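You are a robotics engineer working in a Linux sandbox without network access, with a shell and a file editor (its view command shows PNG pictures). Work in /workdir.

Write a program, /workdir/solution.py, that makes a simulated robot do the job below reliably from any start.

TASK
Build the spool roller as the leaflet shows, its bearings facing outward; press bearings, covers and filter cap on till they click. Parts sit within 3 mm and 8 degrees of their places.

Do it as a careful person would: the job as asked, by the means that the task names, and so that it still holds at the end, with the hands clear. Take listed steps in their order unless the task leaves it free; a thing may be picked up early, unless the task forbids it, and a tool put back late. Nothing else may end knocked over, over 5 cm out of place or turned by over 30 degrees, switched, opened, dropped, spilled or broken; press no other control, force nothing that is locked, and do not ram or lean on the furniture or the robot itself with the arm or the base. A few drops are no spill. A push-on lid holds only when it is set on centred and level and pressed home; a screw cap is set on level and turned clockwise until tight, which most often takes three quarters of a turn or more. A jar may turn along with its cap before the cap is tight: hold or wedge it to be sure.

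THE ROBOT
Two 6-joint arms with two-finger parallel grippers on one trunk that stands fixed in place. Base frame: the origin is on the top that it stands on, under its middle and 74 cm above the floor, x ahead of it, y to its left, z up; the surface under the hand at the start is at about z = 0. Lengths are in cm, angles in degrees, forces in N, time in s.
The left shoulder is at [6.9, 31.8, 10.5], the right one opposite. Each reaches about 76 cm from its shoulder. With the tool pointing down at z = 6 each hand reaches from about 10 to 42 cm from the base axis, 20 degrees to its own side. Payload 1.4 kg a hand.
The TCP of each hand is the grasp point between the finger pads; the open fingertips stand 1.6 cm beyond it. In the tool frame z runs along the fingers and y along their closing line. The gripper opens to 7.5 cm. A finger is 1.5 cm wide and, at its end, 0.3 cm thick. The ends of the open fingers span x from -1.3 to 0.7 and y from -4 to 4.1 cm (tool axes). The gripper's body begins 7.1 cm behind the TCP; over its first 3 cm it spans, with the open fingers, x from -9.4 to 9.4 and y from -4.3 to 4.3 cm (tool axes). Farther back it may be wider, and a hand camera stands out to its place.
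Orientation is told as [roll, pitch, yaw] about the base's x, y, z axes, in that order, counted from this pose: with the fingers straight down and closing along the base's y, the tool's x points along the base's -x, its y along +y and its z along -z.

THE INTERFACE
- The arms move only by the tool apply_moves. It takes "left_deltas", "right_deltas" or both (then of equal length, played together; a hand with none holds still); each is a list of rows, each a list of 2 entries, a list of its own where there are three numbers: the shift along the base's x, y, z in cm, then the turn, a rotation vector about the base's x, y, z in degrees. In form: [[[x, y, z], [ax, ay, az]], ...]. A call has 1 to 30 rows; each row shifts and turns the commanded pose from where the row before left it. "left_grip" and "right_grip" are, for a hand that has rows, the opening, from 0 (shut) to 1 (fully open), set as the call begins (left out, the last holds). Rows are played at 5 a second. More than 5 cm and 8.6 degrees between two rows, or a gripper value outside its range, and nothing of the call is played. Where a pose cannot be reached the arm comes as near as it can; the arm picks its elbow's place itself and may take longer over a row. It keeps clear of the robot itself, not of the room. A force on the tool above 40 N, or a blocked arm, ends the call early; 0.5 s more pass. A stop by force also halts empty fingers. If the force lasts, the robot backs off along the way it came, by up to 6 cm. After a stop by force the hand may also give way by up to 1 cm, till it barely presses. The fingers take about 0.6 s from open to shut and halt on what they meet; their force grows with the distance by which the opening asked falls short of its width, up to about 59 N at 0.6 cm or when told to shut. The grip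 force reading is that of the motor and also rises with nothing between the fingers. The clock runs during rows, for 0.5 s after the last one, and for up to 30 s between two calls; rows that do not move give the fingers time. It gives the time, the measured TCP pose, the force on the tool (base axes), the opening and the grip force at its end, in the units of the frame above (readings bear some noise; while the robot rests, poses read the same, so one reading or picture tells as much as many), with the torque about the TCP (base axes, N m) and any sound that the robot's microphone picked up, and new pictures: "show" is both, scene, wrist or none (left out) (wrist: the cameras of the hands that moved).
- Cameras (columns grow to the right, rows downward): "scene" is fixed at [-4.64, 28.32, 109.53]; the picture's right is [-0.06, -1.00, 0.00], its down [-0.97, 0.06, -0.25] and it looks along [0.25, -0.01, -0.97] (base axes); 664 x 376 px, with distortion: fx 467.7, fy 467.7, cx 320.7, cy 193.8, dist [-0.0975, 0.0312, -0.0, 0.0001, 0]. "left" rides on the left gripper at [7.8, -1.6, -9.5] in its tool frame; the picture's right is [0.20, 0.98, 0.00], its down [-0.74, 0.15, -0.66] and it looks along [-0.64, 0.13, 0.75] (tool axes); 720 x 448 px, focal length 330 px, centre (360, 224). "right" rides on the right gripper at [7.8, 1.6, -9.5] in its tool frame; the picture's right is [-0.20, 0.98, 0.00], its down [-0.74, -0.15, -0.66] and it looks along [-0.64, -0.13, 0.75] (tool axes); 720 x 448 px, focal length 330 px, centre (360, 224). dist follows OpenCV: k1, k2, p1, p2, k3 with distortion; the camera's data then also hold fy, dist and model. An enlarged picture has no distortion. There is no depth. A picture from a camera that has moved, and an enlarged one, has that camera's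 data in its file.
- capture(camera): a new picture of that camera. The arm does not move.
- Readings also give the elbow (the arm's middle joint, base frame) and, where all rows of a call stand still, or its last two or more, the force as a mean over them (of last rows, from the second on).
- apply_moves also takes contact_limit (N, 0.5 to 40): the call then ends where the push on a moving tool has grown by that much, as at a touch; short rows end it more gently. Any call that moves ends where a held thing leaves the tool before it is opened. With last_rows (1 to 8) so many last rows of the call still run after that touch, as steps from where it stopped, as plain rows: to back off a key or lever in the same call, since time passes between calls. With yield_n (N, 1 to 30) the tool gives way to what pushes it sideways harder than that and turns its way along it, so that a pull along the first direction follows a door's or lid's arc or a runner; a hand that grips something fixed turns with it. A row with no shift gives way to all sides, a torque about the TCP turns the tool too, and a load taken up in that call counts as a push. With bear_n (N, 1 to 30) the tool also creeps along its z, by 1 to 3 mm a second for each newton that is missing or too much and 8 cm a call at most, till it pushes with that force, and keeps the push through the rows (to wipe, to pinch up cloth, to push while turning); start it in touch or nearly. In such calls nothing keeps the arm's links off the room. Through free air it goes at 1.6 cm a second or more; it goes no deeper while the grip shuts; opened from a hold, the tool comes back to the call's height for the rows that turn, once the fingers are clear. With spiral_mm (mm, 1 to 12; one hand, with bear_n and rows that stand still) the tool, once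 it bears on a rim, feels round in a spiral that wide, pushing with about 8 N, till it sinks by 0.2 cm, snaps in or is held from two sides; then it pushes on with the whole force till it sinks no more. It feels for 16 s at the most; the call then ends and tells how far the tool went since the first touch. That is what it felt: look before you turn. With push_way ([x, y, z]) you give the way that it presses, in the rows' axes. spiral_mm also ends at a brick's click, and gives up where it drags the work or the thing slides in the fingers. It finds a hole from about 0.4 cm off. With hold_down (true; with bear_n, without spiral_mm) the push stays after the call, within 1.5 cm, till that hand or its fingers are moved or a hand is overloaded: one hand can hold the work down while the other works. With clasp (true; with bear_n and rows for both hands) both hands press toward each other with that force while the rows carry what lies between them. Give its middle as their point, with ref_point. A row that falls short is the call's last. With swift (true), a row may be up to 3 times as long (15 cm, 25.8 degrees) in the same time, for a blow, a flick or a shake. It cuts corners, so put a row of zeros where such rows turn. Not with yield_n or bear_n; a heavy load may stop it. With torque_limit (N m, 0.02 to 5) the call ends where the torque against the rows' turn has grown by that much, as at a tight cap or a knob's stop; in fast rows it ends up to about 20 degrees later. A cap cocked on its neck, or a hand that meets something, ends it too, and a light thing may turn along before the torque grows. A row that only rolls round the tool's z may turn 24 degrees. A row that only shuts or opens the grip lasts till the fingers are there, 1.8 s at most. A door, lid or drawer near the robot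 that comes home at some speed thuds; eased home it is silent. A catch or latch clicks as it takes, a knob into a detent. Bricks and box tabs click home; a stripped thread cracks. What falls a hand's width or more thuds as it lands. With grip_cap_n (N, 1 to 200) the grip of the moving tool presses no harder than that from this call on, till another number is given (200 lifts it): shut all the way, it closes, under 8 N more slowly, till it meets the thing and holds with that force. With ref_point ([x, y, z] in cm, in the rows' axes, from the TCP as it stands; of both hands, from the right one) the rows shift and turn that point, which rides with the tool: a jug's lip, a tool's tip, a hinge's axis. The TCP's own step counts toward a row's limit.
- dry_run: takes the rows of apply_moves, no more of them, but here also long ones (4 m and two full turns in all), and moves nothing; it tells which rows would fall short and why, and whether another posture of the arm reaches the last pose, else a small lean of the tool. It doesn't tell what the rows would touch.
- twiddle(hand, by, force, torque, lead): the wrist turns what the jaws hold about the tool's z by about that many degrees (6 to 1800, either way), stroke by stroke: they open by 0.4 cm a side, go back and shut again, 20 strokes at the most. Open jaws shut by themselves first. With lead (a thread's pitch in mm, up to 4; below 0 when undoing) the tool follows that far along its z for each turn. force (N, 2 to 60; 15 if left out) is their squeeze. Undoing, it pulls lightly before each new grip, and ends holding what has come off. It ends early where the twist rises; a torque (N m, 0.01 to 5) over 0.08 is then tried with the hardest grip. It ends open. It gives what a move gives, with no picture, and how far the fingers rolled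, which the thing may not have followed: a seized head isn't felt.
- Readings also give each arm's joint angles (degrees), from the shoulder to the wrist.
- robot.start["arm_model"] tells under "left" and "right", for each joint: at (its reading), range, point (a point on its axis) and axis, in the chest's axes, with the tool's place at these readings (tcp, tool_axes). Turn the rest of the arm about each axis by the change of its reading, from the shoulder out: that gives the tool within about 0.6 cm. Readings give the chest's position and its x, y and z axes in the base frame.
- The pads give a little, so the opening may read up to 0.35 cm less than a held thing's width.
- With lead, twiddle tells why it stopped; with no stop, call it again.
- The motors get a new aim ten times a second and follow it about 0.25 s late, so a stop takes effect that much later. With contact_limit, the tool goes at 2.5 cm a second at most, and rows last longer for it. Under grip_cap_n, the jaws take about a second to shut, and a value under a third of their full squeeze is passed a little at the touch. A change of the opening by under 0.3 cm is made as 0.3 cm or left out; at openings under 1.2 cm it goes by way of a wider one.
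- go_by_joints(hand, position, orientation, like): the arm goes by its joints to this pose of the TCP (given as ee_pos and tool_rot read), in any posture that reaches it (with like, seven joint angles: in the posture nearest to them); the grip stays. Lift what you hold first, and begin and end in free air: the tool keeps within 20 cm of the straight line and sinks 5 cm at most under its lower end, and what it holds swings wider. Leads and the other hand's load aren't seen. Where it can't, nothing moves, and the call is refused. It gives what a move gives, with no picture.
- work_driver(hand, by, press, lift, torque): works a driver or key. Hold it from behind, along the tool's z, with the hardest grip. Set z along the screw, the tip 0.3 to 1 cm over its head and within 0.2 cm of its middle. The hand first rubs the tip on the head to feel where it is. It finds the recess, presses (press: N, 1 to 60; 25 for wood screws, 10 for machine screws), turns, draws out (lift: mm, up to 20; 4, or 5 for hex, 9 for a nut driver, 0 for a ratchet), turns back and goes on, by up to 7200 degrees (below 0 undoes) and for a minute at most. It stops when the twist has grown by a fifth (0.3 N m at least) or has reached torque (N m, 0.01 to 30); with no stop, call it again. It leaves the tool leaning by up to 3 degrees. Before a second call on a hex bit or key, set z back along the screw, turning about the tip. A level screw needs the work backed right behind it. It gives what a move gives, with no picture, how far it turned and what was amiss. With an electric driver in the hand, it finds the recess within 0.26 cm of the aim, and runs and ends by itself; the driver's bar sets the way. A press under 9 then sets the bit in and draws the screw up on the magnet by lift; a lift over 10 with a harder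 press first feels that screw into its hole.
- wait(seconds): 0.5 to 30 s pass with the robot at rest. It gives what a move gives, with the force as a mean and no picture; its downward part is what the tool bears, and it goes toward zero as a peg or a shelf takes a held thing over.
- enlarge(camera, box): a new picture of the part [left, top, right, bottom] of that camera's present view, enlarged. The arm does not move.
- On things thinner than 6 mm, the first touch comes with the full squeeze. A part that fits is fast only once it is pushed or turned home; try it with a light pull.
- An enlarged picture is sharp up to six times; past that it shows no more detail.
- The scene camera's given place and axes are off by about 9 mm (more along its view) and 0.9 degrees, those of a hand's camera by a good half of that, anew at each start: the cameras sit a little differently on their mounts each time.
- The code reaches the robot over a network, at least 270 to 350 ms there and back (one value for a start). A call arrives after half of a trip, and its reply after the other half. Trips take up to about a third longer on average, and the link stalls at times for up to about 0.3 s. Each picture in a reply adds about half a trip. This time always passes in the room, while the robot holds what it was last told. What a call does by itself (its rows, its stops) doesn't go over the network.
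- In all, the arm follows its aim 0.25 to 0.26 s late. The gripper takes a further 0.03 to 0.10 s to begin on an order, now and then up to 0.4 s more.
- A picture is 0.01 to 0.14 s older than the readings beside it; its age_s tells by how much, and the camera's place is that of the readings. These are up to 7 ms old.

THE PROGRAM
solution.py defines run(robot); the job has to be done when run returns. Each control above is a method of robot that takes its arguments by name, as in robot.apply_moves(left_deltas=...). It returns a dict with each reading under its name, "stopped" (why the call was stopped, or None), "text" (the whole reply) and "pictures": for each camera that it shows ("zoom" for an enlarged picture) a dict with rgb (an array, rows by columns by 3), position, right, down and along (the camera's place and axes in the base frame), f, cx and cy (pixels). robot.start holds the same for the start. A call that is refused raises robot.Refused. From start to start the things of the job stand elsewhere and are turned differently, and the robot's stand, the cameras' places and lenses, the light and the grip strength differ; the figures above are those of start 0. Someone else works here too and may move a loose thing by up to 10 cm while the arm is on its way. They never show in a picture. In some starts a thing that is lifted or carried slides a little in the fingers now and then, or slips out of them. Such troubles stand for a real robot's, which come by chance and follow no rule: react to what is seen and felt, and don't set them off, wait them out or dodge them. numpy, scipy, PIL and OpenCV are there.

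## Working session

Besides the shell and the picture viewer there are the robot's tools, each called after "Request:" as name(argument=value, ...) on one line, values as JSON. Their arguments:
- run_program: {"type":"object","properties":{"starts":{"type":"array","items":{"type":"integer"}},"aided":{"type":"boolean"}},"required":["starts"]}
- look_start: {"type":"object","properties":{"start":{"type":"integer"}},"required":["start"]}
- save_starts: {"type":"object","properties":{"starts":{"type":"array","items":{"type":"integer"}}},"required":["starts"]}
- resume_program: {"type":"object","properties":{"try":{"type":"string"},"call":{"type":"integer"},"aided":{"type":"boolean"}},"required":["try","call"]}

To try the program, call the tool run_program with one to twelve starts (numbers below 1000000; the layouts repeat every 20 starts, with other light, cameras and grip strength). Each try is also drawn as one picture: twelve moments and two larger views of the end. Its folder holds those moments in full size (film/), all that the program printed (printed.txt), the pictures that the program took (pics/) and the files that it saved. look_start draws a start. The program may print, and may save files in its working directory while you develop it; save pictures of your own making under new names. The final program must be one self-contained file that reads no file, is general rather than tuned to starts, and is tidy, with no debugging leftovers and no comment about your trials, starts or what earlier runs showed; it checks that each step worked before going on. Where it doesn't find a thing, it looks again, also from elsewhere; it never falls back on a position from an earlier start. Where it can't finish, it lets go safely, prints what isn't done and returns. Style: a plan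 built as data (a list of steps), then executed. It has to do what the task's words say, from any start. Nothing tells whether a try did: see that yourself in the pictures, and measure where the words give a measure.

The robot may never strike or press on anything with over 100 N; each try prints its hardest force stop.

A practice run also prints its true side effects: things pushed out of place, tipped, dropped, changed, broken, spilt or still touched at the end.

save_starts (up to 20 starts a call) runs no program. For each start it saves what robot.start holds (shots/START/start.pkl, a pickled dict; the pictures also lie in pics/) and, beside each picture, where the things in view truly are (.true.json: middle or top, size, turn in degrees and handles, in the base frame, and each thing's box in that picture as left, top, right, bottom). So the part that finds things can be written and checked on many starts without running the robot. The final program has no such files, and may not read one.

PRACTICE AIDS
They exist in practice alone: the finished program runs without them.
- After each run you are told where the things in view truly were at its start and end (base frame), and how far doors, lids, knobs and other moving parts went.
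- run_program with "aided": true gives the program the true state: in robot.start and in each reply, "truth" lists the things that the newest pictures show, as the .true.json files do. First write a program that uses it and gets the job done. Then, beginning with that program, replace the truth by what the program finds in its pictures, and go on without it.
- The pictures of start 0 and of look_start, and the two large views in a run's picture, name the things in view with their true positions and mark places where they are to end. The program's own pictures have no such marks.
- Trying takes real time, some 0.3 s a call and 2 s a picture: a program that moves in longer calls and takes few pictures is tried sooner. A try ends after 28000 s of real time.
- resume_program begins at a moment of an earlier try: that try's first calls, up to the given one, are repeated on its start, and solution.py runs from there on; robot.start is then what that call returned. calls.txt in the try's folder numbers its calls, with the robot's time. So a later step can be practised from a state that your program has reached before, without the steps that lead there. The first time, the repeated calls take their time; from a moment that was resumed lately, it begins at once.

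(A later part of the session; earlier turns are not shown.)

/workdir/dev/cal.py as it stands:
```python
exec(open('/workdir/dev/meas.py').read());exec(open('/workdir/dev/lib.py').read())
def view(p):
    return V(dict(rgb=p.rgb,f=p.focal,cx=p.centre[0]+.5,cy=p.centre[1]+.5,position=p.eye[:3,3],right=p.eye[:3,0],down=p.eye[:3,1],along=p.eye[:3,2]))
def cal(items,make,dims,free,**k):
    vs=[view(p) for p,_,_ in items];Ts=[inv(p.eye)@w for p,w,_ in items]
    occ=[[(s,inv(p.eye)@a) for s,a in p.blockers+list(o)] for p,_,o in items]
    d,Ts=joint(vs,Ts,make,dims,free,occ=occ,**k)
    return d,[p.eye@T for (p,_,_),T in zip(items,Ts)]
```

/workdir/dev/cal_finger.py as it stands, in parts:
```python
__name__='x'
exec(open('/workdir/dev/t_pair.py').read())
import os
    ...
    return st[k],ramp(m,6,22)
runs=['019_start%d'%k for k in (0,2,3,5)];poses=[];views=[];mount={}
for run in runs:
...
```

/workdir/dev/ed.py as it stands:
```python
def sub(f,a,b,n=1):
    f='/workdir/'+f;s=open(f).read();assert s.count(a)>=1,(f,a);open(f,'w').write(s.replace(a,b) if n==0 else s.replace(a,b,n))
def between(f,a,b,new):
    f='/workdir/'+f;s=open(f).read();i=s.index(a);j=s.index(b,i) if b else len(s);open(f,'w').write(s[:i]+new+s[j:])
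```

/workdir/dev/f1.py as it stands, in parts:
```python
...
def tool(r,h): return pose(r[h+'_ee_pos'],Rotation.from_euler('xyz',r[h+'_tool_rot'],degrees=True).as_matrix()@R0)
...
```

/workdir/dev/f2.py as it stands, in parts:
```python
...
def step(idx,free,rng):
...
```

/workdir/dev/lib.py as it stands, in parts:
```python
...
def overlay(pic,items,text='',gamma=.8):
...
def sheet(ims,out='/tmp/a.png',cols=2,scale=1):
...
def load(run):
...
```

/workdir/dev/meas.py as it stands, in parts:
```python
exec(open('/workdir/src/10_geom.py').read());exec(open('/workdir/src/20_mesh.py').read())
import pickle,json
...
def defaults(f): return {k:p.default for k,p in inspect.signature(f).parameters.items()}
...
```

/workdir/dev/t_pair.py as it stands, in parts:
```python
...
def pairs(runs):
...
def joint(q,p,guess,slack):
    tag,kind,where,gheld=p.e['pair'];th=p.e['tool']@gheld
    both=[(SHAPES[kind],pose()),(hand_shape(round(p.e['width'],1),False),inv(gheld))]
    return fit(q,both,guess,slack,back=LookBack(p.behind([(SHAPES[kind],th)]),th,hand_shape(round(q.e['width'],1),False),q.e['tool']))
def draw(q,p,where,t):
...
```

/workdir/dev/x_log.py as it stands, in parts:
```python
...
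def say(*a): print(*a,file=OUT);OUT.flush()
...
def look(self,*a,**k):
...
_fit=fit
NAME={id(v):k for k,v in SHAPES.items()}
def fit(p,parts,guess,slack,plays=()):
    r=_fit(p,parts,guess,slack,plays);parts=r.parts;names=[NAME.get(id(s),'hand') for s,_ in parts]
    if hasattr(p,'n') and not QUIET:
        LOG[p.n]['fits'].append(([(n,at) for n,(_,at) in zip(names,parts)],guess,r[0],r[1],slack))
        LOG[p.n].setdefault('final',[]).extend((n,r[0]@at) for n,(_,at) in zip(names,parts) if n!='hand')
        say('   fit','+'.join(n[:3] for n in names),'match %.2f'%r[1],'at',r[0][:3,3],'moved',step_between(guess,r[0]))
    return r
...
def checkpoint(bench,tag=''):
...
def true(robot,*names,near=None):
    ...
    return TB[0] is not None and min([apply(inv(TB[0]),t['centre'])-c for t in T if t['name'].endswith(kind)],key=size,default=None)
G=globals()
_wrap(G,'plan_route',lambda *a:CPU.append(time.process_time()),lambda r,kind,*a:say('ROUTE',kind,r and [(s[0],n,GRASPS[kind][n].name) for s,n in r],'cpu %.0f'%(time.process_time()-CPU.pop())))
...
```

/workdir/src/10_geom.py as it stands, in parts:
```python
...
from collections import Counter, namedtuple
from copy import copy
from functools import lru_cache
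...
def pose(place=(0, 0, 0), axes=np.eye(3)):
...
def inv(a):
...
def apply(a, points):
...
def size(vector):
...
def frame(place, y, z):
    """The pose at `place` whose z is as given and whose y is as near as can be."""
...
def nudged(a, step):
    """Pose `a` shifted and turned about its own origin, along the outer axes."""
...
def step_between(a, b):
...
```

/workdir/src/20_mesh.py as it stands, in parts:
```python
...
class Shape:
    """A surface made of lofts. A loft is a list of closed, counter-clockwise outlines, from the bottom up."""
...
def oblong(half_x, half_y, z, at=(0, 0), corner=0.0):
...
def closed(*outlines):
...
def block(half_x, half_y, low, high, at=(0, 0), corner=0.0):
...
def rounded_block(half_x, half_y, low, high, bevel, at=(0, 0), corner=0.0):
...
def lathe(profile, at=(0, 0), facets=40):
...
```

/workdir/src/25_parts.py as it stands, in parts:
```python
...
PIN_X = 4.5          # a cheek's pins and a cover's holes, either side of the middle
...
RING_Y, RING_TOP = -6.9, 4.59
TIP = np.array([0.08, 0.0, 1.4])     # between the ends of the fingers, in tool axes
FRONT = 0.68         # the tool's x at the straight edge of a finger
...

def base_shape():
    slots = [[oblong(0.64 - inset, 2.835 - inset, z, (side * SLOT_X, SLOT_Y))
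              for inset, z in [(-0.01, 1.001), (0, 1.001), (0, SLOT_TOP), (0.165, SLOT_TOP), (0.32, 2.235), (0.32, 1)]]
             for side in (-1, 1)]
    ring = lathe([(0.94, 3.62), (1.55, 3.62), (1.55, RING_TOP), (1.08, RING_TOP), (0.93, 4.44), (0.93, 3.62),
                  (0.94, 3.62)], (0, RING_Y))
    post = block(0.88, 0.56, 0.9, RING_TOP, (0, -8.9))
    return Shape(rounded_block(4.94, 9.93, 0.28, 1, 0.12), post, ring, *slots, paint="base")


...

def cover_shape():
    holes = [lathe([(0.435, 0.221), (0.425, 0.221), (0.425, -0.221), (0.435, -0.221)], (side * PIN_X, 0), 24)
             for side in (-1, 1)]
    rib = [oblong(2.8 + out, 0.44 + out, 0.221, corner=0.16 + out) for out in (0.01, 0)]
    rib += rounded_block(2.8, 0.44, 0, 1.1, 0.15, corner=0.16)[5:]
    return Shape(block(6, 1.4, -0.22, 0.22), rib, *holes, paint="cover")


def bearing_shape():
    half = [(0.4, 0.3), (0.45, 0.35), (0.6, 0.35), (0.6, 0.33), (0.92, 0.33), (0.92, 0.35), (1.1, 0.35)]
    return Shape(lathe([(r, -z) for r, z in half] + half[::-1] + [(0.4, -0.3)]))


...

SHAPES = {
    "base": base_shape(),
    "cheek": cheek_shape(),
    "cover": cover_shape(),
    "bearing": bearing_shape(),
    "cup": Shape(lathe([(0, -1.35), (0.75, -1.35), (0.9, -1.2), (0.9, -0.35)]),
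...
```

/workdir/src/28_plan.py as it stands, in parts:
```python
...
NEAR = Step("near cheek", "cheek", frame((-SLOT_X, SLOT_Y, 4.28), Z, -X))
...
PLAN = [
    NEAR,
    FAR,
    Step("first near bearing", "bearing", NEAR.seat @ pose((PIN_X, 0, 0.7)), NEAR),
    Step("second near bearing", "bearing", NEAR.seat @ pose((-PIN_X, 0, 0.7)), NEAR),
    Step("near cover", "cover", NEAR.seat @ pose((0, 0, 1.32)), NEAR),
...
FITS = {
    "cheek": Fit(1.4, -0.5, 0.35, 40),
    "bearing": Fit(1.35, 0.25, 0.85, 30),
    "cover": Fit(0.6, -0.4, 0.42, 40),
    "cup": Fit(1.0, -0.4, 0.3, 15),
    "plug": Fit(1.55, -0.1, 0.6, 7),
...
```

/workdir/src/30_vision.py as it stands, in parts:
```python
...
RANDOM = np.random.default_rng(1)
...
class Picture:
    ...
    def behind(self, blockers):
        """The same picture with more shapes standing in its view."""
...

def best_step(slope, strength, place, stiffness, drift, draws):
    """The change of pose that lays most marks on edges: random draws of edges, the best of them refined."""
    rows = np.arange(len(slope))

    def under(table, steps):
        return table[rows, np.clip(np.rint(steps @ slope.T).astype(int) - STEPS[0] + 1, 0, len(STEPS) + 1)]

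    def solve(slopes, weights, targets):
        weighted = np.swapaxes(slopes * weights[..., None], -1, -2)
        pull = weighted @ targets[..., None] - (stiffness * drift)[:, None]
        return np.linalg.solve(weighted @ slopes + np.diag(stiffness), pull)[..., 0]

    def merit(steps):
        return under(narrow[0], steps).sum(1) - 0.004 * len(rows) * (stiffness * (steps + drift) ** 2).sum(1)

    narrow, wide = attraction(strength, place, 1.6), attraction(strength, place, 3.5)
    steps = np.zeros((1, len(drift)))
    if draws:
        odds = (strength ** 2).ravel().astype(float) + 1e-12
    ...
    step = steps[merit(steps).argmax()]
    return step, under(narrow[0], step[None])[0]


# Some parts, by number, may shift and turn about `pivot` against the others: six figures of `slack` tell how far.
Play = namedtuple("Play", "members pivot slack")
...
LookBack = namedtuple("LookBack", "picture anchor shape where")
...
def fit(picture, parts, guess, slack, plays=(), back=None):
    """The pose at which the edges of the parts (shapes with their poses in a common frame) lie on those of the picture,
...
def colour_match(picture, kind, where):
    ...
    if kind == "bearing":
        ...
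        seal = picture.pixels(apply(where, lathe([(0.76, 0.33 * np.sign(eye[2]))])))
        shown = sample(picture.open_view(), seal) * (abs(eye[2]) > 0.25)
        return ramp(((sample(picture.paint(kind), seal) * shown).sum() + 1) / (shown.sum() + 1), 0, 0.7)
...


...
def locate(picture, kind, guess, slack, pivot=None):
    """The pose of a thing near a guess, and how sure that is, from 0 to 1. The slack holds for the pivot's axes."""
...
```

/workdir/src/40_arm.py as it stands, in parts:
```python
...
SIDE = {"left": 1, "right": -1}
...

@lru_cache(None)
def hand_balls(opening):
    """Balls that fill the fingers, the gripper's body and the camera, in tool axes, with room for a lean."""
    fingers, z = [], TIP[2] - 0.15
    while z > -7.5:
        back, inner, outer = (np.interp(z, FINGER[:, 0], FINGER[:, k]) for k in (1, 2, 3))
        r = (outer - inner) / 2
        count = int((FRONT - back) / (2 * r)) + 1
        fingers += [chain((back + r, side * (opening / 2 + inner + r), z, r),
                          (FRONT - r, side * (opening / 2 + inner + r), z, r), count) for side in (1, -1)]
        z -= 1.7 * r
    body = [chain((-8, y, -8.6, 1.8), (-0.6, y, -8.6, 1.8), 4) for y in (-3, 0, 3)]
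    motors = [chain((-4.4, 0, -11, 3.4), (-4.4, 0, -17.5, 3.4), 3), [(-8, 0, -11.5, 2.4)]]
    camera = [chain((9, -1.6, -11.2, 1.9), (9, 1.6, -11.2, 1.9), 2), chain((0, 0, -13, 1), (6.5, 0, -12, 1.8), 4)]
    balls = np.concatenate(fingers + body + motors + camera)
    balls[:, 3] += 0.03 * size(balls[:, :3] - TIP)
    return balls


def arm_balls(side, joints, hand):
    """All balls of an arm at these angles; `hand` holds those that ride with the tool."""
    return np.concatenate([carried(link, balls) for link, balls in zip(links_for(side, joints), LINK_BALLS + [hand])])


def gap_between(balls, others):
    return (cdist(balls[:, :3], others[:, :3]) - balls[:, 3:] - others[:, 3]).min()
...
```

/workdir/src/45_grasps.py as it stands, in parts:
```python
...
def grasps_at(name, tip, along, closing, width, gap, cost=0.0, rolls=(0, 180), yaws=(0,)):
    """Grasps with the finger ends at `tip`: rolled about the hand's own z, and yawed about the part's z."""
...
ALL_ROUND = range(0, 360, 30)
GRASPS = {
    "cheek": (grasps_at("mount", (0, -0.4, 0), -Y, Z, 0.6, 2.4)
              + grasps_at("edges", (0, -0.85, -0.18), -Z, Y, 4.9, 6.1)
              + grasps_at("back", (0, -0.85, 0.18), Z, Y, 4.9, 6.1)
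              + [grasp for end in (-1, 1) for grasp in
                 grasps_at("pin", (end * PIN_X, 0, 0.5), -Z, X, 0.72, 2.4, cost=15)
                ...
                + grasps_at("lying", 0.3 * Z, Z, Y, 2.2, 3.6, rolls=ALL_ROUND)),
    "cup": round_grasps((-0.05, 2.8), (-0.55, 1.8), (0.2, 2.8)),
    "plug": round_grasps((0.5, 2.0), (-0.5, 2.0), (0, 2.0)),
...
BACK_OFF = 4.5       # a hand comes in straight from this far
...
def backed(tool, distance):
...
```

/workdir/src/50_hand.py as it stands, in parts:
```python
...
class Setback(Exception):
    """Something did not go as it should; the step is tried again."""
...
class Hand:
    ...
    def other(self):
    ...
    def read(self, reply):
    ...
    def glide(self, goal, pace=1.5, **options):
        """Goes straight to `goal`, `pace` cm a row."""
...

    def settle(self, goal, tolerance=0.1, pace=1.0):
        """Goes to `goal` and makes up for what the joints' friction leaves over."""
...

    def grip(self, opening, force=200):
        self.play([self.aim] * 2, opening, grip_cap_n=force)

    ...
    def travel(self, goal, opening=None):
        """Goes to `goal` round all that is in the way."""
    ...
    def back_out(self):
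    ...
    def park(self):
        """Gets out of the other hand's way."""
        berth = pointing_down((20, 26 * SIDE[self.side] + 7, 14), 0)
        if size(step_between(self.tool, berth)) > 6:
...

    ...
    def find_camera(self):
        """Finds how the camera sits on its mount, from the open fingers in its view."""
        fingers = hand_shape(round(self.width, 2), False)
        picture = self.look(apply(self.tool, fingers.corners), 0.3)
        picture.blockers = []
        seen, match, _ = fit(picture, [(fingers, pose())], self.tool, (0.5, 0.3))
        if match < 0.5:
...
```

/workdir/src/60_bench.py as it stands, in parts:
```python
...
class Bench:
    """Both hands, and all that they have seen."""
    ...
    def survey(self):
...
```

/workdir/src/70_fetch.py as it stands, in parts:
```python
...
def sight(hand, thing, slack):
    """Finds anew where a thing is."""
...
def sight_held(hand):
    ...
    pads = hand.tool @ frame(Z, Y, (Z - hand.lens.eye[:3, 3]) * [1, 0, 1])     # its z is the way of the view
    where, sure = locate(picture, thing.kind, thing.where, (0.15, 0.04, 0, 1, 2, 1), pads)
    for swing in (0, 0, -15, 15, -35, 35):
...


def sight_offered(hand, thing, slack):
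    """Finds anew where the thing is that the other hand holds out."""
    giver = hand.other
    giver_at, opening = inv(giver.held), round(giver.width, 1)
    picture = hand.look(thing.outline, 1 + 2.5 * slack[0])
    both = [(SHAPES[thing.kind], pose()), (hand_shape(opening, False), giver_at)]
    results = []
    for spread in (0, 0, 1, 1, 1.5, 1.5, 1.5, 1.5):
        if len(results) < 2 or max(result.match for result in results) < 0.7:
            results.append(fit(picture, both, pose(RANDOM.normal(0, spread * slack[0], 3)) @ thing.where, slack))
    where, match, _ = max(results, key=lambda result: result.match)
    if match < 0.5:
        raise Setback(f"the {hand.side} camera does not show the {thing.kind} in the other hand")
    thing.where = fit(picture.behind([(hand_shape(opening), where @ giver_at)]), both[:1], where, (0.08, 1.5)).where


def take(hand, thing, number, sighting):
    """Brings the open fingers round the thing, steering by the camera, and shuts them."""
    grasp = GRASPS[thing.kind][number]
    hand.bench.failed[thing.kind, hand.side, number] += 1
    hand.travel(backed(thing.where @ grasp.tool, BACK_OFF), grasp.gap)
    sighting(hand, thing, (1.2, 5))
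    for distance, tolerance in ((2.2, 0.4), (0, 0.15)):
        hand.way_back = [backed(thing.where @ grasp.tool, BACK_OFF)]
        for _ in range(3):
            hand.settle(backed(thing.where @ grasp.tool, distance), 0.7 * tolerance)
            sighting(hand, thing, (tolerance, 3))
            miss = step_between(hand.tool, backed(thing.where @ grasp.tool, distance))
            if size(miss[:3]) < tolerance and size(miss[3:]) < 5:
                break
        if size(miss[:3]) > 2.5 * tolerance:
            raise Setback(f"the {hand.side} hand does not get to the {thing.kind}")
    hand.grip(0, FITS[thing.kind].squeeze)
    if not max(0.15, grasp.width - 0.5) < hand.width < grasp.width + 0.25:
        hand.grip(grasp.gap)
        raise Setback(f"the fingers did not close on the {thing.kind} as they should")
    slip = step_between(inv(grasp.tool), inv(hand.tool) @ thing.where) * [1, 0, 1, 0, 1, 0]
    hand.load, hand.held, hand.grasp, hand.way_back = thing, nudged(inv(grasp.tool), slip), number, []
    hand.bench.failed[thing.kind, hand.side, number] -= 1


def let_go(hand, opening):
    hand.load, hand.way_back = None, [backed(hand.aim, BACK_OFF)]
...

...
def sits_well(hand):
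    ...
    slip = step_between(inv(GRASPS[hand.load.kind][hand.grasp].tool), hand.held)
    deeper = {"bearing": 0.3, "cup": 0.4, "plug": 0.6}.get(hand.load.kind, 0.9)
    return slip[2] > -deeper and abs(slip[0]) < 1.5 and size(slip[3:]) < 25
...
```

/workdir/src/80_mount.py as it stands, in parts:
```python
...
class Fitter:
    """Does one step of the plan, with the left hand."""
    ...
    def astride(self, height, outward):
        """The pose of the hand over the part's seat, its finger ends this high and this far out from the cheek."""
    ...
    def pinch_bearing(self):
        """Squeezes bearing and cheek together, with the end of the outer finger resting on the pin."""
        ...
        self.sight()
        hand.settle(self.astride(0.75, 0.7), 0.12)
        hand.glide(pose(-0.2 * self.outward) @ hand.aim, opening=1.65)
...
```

View /tmp/a.png

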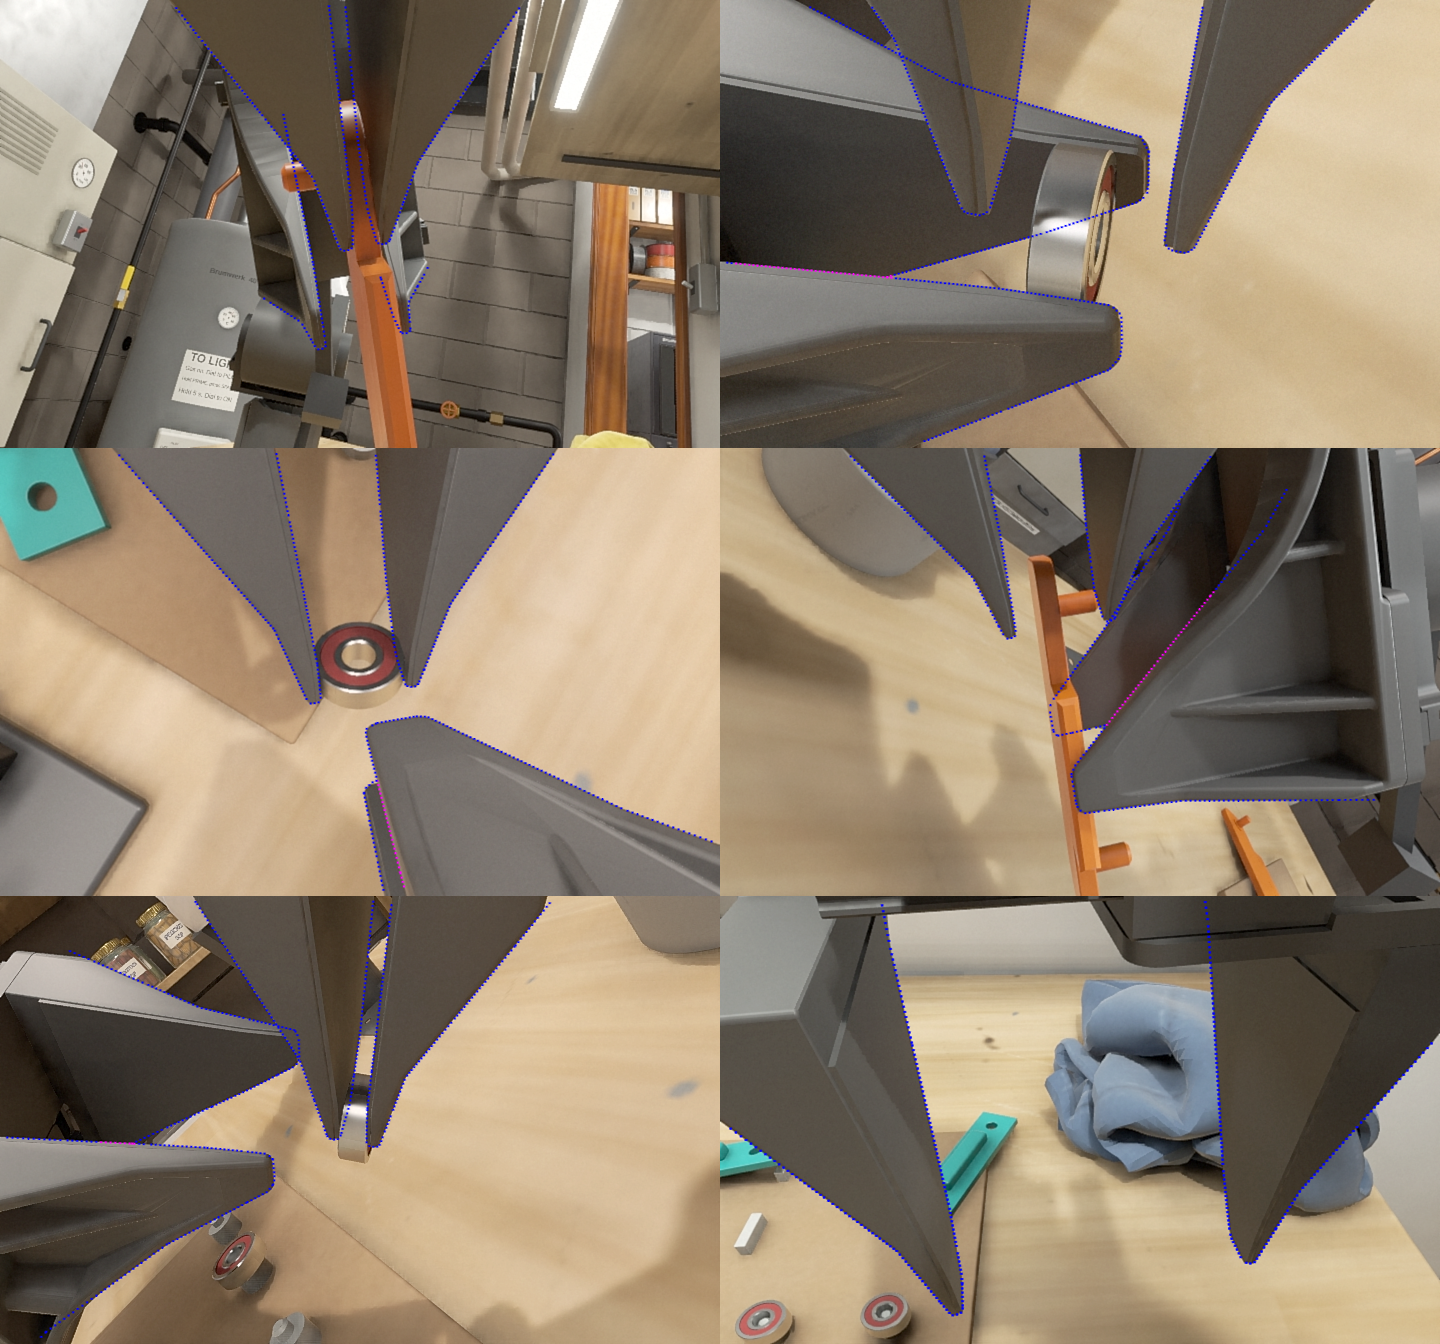

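```bash
cd /workdir && python - <<'E'
exec(open('dev/ed.py').read())
P='src/25_parts.py'
between(P,"TIP = np","def base_shape",'''TIP = np.array([0.05, 0.0, 1.55])     # between the ends of the fingers, in tool axes
# Sections through a finger: z, x of its straight and of its sloping edge, and inner and outer y beyond the opening.
FINGER = np.array([(-7.1, 0.69, -8.5, 0.4, 2.5), (-5.56, 0.69, -7.18, 0.347, 2.6), (-4.75, 0.68, -6.13, 0.295, 2.27),
                   (-1.22, 0.68, -2.98, 0.082, 0.777), (0.07, 0.66, -1.83, 0.003, 0.55),
                   (1.43, 0.65, -0.61, -0.002, 0.308), (1.55, 0.45, -0.41, 0.013, 0.212)])


''')
between(P,"@lru_cache(None)\ndef hand_shape","SHAPES = {",'''@lru_cache(None)
def hand_shape(opening):
    """Roughly, all of a hand that hides things: the fingers and the body behind them."""
    fingers = [closed(*[oblong((front - back) / 2, (outer - inner) / 2, z,
                               ((front + back) / 2, side * (opening + inner + outer) / 2))
                        for z, front, back, inner, outer in FINGER]) for side in (1, -1)]
    return Shape(*fingers, block(5.2, 3.6, -10, -7, (-4.3, 0)))


@lru_cache(None)
def fingers_shape(opening):
    """The free part of the fingers. Their edges are rounded, so only their outline shows."""
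    def section(z, front, back, inner, outer):
        bevel = min(0.07, (outer - inner) / 4)
        return [(x, opening / 2 + y, z) for x, y in [
            (front - bevel, inner), (front, inner + bevel), (front, outer - bevel), (front - bevel, outer),
            (back + bevel, outer), (back, outer - bevel), (back, inner + bevel), (back + bevel, inner)]]

    finger = np.array(closed(*[section(*row) for row in FINGER[1:]])[1:])
    shape = Shape(finger, finger[:, ::-1] * [1, -1, 1])
    shape.sharp[:] = False
    return shape


''')
A='src/40_arm.py'
sub(A,"back, inner, outer = (np.interp(z, FINGER[:, 0], FINGER[:, k]) for k in (1, 2, 3))","front, back, inner, outer = (np.interp(z, FINGER[:, 0], column) for column in FINGER.T[1:])")
sub(A,"FRONT","front",0)
sub('src/50_hand.py',"hand_shape(round(self.width, 2), False)","fingers_shape(self.width)")
sub('dev/t_pair.py',"hand_shape(round(p.e['width'],1),False)","fingers_shape(p.e['width'])",0)
sub('dev/t_pair.py',"hand_shape(round(q.e['width'],1),False)","fingers_shape(q.e['width'])",0)
E
cat > /tmp/q.py <<'E'
exec(open('/workdir/dev/cal.py').read())
def make(hx=6,hy=1.4,hz=.22,rx=2.8,ry=.6,rz=1.1,bv=.15,r=.425):
    holes=[lathe([(r+.01,hz+.001),(r,hz+.001),(r,-hz-.001),(r+.01,-hz-.001)],(s*PIN_X,0),24) for s in(-1,1)]
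    rib=[oblong(rx+o,ry+o,hz+.001,corner=bv*1.06+o) for o in(.01,0)]+rounded_block(rx,ry,0,rz,bv,corner=bv*1.06)[5:]
    return Shape(block(hx,hy,-hz,hz),rib,*holes,paint='cover')
items=[]
for run,ns in (('018',(24,25,26,27,28,29,30,31,32)),('019_start3',(107,109)),('019_start2',(-1,-2,-6))):
    P=load(run)
    for n in ns:
        p=P[n];W=[w for k,w in p.e.get('final',[]) if k=='cover']
        if not W: continue
        w=W[-1] if n!=28 else p.e['tool']@inv(P[27].e['tool'])@items[-1][1]
        w=fit(p,[(make(),pose())],w,(.2,3)).where;items.append((p,w,[]))
d,W=cal(items,make,defaults(make),['hx','hy','hz','rx','ry','rz','r'],ranges=(5,4,3,2,2))
sheet([overlay(p,[(make(**d),w)]) for (p,_,_),w in list(zip(items,W))[4:8]],cols=2,scale=1)
E
python /tmp/q.py
```

```text
med res 0.2 {'hx': 5.988, 'hy': 1.385, 'hz': 0.233, 'rx': 2.765, 'ry': 0.589, 'rz': 1.071, 'r': 0.43}
```

View /tmp/a.png

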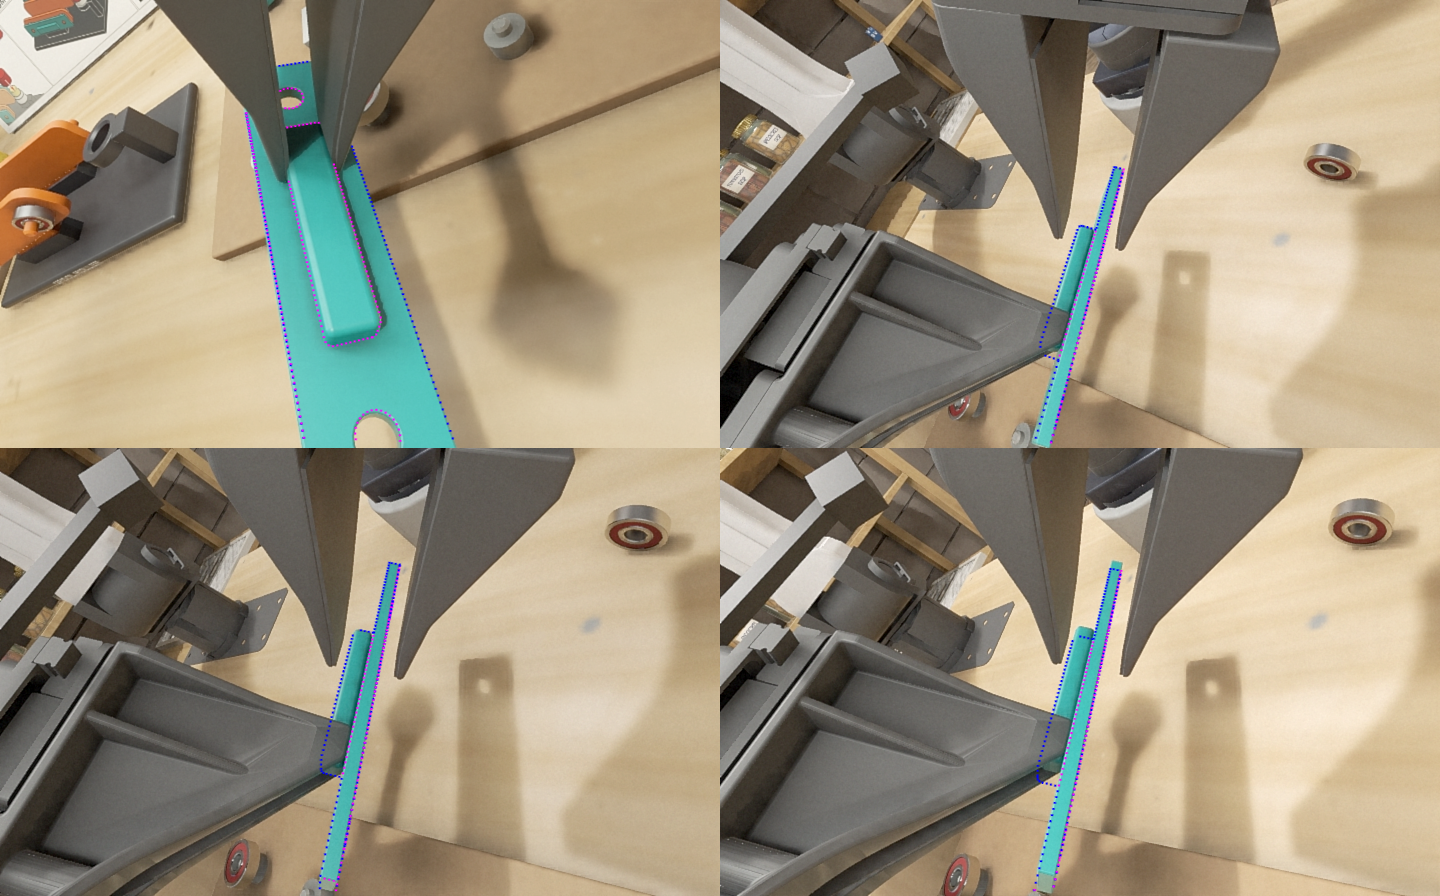

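```bash
cd /workdir && python - <<'E'
exec(open('dev/ed.py').read())
P='src/25_parts.py';Gs='src/45_grasps.py';F='src/70_fetch.py';H='src/50_hand.py';V='src/30_vision.py';M='src/80_mount.py'
between(P,"def cover_shape","def bearing_shape",'''def cover_shape():
    holes = [lathe([(0.44, 0.236), (0.43, 0.236), (0.43, -0.236), (0.44, -0.236)], (side * PIN_X, 0), 24)
             for side in (-1, 1)]
    rib = [oblong(2.77 + out, 0.59 + out, 0.236, corner=0.16 + out) for out in (0.01, 0)]
    rib += rounded_block(2.77, 0.59, 0, 1.07, 0.15, corner=0.16)[5:]
    return Shape(block(5.99, 1.385, -0.235, 0.235), rib, *holes, paint="cover")


''')
between(Gs,'    "cheek": (grasps_at','    "cup": round','''    "cheek": (grasps_at("mount", (0, -0.6, 0), -Y, Z, 0.6, 2.4)
              + grasps_at("edges", (0, -0.85, -0.18), -Z, Y, 4.9, 6.1)
              + grasps_at("back", (0, -0.85, 0.25), Z, Y, 4.9, 6.1)
              + [grasp for end in (-1, 1) for grasp in
                 grasps_at("pin", (end * PIN_X, 0, 0.45), -Z, X, 0.72, 2.4, cost=15)
                 + grasps_at("corner", (end * 3.2, -1.0, 0), (-end, 1, 0), Z, 0.6, 2.4)]),
    "cover": (grasps_at("mount", (0, -0.4, 0.42), -Y, Z, 1.3, 2.6, yaws=(0, 180))
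              + grasps_at("rib", (2.0, 0, 0.4), -Z, Y, 1.2, 2.4, yaws=(0, 180))
              + grasps_at("edges", (3.8, 0, -0.14), -Z, Y, 2.8, 4.2, cost=4, yaws=(0, 180))
              + grasps_at("back", (3.3, 0, 0.3), Z, Y, 2.8, 4.2, yaws=(0, 180))
              + grasps_at("end", (3.4, 0, 0), -X, Z, 0.47, 2.2, yaws=(0, 180))),
    "bearing": (grasps_at("mount", (0.6, 0, 0), -X, Z, 0.7, 1.9, yaws=ALL_ROUND)
                + grasps_at("lying", -0.27 * Z, -Z, Y, 2.2, 3.6, rolls=ALL_ROUND)
                + grasps_at("lying", 0.27 * Z, Z, Y, 2.2, 3.6, rolls=ALL_ROUND)),
''')
between(F,"def sight_offered","def let_go",'''def sight_offered(hand, thing, slack):
    """Finds anew where the thing is that the other hand holds out. Each camera shows the other's fingers."""
    giver = hand.other
    anchor, middle = giver.tool @ giver.held, apply(thing.where @ inv(giver.held), TIP)
    picture = hand.look(np.r_[thing.outline, [middle]], 2.5 + 2 * slack[0])
    tips = apply(anchor @ inv(thing.where), [middle, apply(hand.tool, TIP), apply(hand.tool, -2 * Z)])
    back = LookBack(giver.look(tips, 2 + 2 * slack[0]).behind([(SHAPES[thing.kind], anchor)]), anchor,
                    fingers_shape(hand.width), hand.tool)
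    both, results = [(SHAPES[thing.kind], pose()), (fingers_shape(giver.width), inv(giver.held))], []
    for spread in (0, 0, 0.5, 1, 1, 1.5, 1.5, 1.5, 1.5):
        if len(results) < 3 or max(result.match for result in results) < 0.78:
            guess = pose(RANDOM.normal(0, spread * slack[0], 3)) @ thing.where
            results.append(fit(picture, both, guess, slack, back=back))
    where, match, _ = max(results, key=lambda result: result.match)
    if match < 0.6:
        raise Setback(f"the {hand.side} camera does not show the {thing.kind} in the other hand")
    thing.where = where


def take(hand, thing, number, sighting):
    """Brings the open fingers round the thing, steering by the camera, and shuts them."""
    grasp = GRASPS[thing.kind][number]
    hand.bench.failed[thing.kind, hand.side, number] += 1
    hand.travel(backed(thing.where @ grasp.tool, BACK_OFF), grasp.gap)
    sighting(hand, thing, (1.2, 5))
    for distance, tolerance in ((2.2, np.full(3, 0.4)), (0, np.array([0.2, 0.25, 0.12]))):
        hand.way_back = [backed(thing.where @ grasp.tool, BACK_OFF)]
        for _ in range(3):
            hand.settle(backed(thing.where @ grasp.tool, distance), 0.7 * tolerance)
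            sighting(hand, thing, (tolerance[0], 3))
            miss = step_between(pose(), inv(hand.tool) @ backed(thing.where @ grasp.tool, distance))
            if size(miss[:3] / tolerance) < 1 and size(miss[3:]) < 5:
                break
        if size(miss[:3] / tolerance) > 2.5:
            raise Setback(f"the {hand.side} hand does not get to the {thing.kind}")
    hand.grip(0, FITS[thing.kind].squeeze)
    if not max(0.15, grasp.width - 0.5) < hand.width < grasp.width + 0.25:
        hand.grip(grasp.gap)
        raise Setback(f"the fingers did not close on the {thing.kind} as they should")
    if hand.other.load:
        with suppress(Setback):
            sighting(hand, thing, (0.2, 2))
    slip = step_between(inv(grasp.tool), inv(hand.tool) @ thing.where) * [1, 0, 1, 0, 1, 0]
    hand.load, hand.held, hand.grasp, hand.way_back = thing, nudged(inv(grasp.tool), slip), number, []
    hand.bench.failed[thing.kind, hand.side, number] -= 1


''')
sub('src/10_geom.py',"from copy","from contextlib import suppress\nfrom copy")
sub(F,'{"bearing": 0.3,','{"bearing": 0.19,')
between(H,"    def settle","    def grip",'''    def settle(self, goal, tolerance=0.1):
        """Goes to `goal` and makes up for what the joints' friction leaves over, but does not force its way.
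        The tolerance may differ along the tool's axes."""
        for attempt in range(4):
            miss = step_between(self.tool, goal)
            if size(miss[:3] @ goal[:3, :3] / tolerance) < 1 and size(miss[3:]) < 10 * np.max(tolerance):
                break
            lead = step_between(self.tool, self.aim) * (attempt > 0 or size(miss[:3]) < 0.8)
            self.glide(nudged(goal, lead / max(1, size(lead[:3]) / 0.7)), 1)

''')
sub(H,"(20, 26 * SIDE[self.side] + 7, 14)","(19, 31 * SIDE[self.side] + 4, 14)")
sub(V,"    narrow, wide = attraction","""    leverage = (slope @ np.linalg.inv(0.02 * slope.T @ slope + np.diag(stiffness)) * slope).sum(1)
    worth = np.sqrt(leverage) / np.sqrt(leverage).mean() + 1e-6     # marks of a rare kind count for more
    strength = strength * worth[:, None].astype(np.float32)
    narrow, wide = attraction""")
sub(V,"return step, under(narrow[0], step[None])[0]","return step, under(narrow[0], step[None])[0] / worth")
sub(M,"self.astride(0.75, 0.7)","self.astride(0.6, 0.7)")
sub('dev/x_log.py',"plays=()):\n    r=_fit(p,parts,guess,slack,plays)","plays=(),back=None):\n    r=_fit(p,parts,guess,slack,plays,back)")
E
cat > dev/t_own.py <<'E'
__name__='x'
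exec(open('/workdir/dev/t_pair.py').read())
src=open('/workdir/src/30_vision.py').read();b=src[src.index('def best_step'):src.index('# Some parts')]
cases=[]
for run in ['019_start%d'%k for k in (0,2,3,5)]:
  P=load(run);lens={}
  for p in P:
    if p.e['side'] not in lens:
        c=copy(p);c.blockers=[];r=fit(c,[(fingers_shape(p.e['width']),pose())],p.e['tool'],(.5,.4));lens[p.e['side']]=inv(r.where)@p.eye;print('%.2f'%r.match,end=' ')
  for _,n,q,p in pairs([run]):
    tag,kind,where,gheld=p.e['pair'];gheld=lens[p.e['side']]@inv(p.eye)@p.e['tool']@gheld;p.e['pair']=tag,kind,where,gheld
    for a in (p,q): a.eye=a.e['tool']@lens[a.e['side']]
    if tag==(1.2,5): guess=p.e['tool']@gheld
    r=max([joint(q,p,guess,(.25,3) if tag=='shut' or tag[0]<.2 else tag) for _ in range(2)],key=lambda r:r.match);guess=r.where
    if tag=='shut':
        own=P[n+1];own.eye=own.e['tool']@lens[own.e['side']];cases.append((run[-1],n,kind,r.match,own,own.e['tool']@inv(q.e['tool'])@guess))
print()
for run,n,kind,m,own,w in cases:
    out=[]
    for code in (b,b.replace("np.sqrt(leverage) / np.sqrt(leverage).mean()","0*leverage+1")):
        exec(code);pads=own.e['tool']@frame(Z,Y,(Z-(inv(own.e['tool'])@own.eye)[:3,3])*[1,0,1])
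        r=max([locate(own,kind,w,(.3,.04,.3,1,6,1),pads) for _ in range(2)],key=lambda r:r[1]);out+=[step_between(pose(),inv(pads)@r[0]@inv(w)@pads)[[0,1,2,4]],'%.2f'%r[1]]
    print(run,n,kind[:3],'%.2f'%m,*out)
E
python dev/t_own.py
```

```text
0.94 0.88 0.94 0.95 0.92 0.99 0.91 0.90 
0 25 che 0.90 [ 0.01 -0.01  0.02 -0.08] 0.75 [ 0.01 -0.01  0.02 -0.07] 0.75
0 37 che 0.84 [-0.08 -0.04 -0.23  1.4 ] 0.61 [-0.02 -0.03 -0.11  2.55] 0.63
0 59 bea 1.00 [-0.03 -0.03  0.02  2.51] 0.52 [-0.03 -0.03  0.02  2.18] 0.51
0 89 bea 0.99 [-0.01 -0.02  0.08 -2.3 ] 0.36 [-0.03 -0.03  0.01 -0.72] 0.36
0 109 bea 0.98 [ 0.02 -0.02  0.1  -1.03] 0.65 [ 0.02 -0.02  0.1  -1.07] 0.64
0 139 bea 0.94 [-0.1  -0.01 -0.09 -1.63] 0.01 [-0.1  -0.01 -0.16 -2.82] 0.01
2 26 che 0.91 [ 0.    0.01  0.01 -0.06] 0.76 [ 0.01  0.01 -0.   -0.1 ] 0.76
2 38 che 0.90 [-0.02 -0.01 -0.06 -0.01] 0.67 [-0.01  0.01 -0.03 -0.06] 0.66
2 62 bea 0.97 [ 0.09  0.05  0.34 -2.2 ] 0.49 [ 0.02 -0.02 -0.01 -0.8 ] 0.46
2 88 bea 0.95 [ 0.06  0.03  0.34 -1.02] 0.54 [-0.   -0.02 -0.04  0.19] 0.50
3 24 che 0.88 [ 0.02  0.01  0.04 -0.09] 0.69 [ 0.02  0.01  0.05 -0.05] 0.68
3 38 che 0.85 [ 0.   -0.02 -0.07  1.92] 0.67 [-0.01 -0.03 -0.12  2.03] 0.64
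3 64 bea 0.97 [-0.06  0.04 -0.02  3.02] 0.59 [-0.05  0.04 -0.03  2.74] 0.60
3 90 bea 0.95 [-0.03  0.1  -0.01  1.59] 0.51 [-0.05  0.09 -0.02  2.38] 0.52
5 22 che 0.86 [-0.06  0.   -0.05  0.28] 0.82 [-0.06  0.01 -0.06  0.25] 0.83
5 32 che 0.94 [ 0.02  0.01  0.09 -0.33] 0.69 [ 0.01  0.01  0.08 -0.38] 0.68
5 55 bea 0.94 [-0.12  0.13 -0.05  4.72] 0.63 [-0.    0.11 -0.04 -1.13] 0.59
5 85 bea 0.98 [-0.03 -0.07  0.31 -1.71] 0.55 [-0.   -0.04 -0.02 -2.36] 0.33
5 107 bea 0.96 [ 0.05  0.    0.16 -1.27] 0.66 [0.03 0.   0.17 1.35] 0.71
5 121 bea 1.00 [ 0.02 -0.05  0.02 -1.29] 0.58 [ 0.02 -0.05  0.03 -1.36] 0.58
```

```bash
cd /workdir && python - <<'E'
exec(open('dev/ed.py').read())
F='src/70_fetch.py';V='src/30_vision.py'
between(V,"    leverage = ","    narrow, wide","")
sub(V,"[0] / worth","[0]")
sub(V,"abs(eye[2]) > 0.25","abs(eye[2]) > 0.35")
sub(F,"(0.15, 0.04, 0, 1, 2, 1)","(0.15, 0.04, 0, 1, 0, 1)")
sub('src/50_hand.py',"self.tool, (0.5, 0.3))","self.tool, (0.5, 0.4))")
sub('dev/x_log.py',"G=globals()",'''def attempt(b,f,n=3):
    for k in range(n):
        try: return f()
        except (Setback,b.robot.Refused) as e:
            say('RETRY',e)
            for h in b.hands.values(): h.back_out()
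    raise Setback('gave up')
G=globals()''')
E
cat > dev/x_t8.py <<'E'
@logged
def run(robot):
    b=Bench(robot);b.survey();L=b.hands['left']
    T=lambda:true(robot,'bearing','cheek','cover','cup','plug','cap',near=L.tool[:3,3])
    for st in PLAN[:1]+PLAN[2:5]+PLAN[8:]:
        checkpoint(b,'begin '+st.name)
        f=Fitter(b,st);attempt(b,f.put_in);T()
        if st.kind=='bearing':
            n=b.clicks
            for k in range(3):
                if b.clicks==n: f.pinch_bearing()
            b.fitted[st.name].where=b.fitted[NEAR.name].where@inv(NEAR.seat)@st.seat;T()
    f.sight();T()
E
dev/build.sh dev/x_log.py dev/x_t8.py
```

```text
1706 solution.py
```

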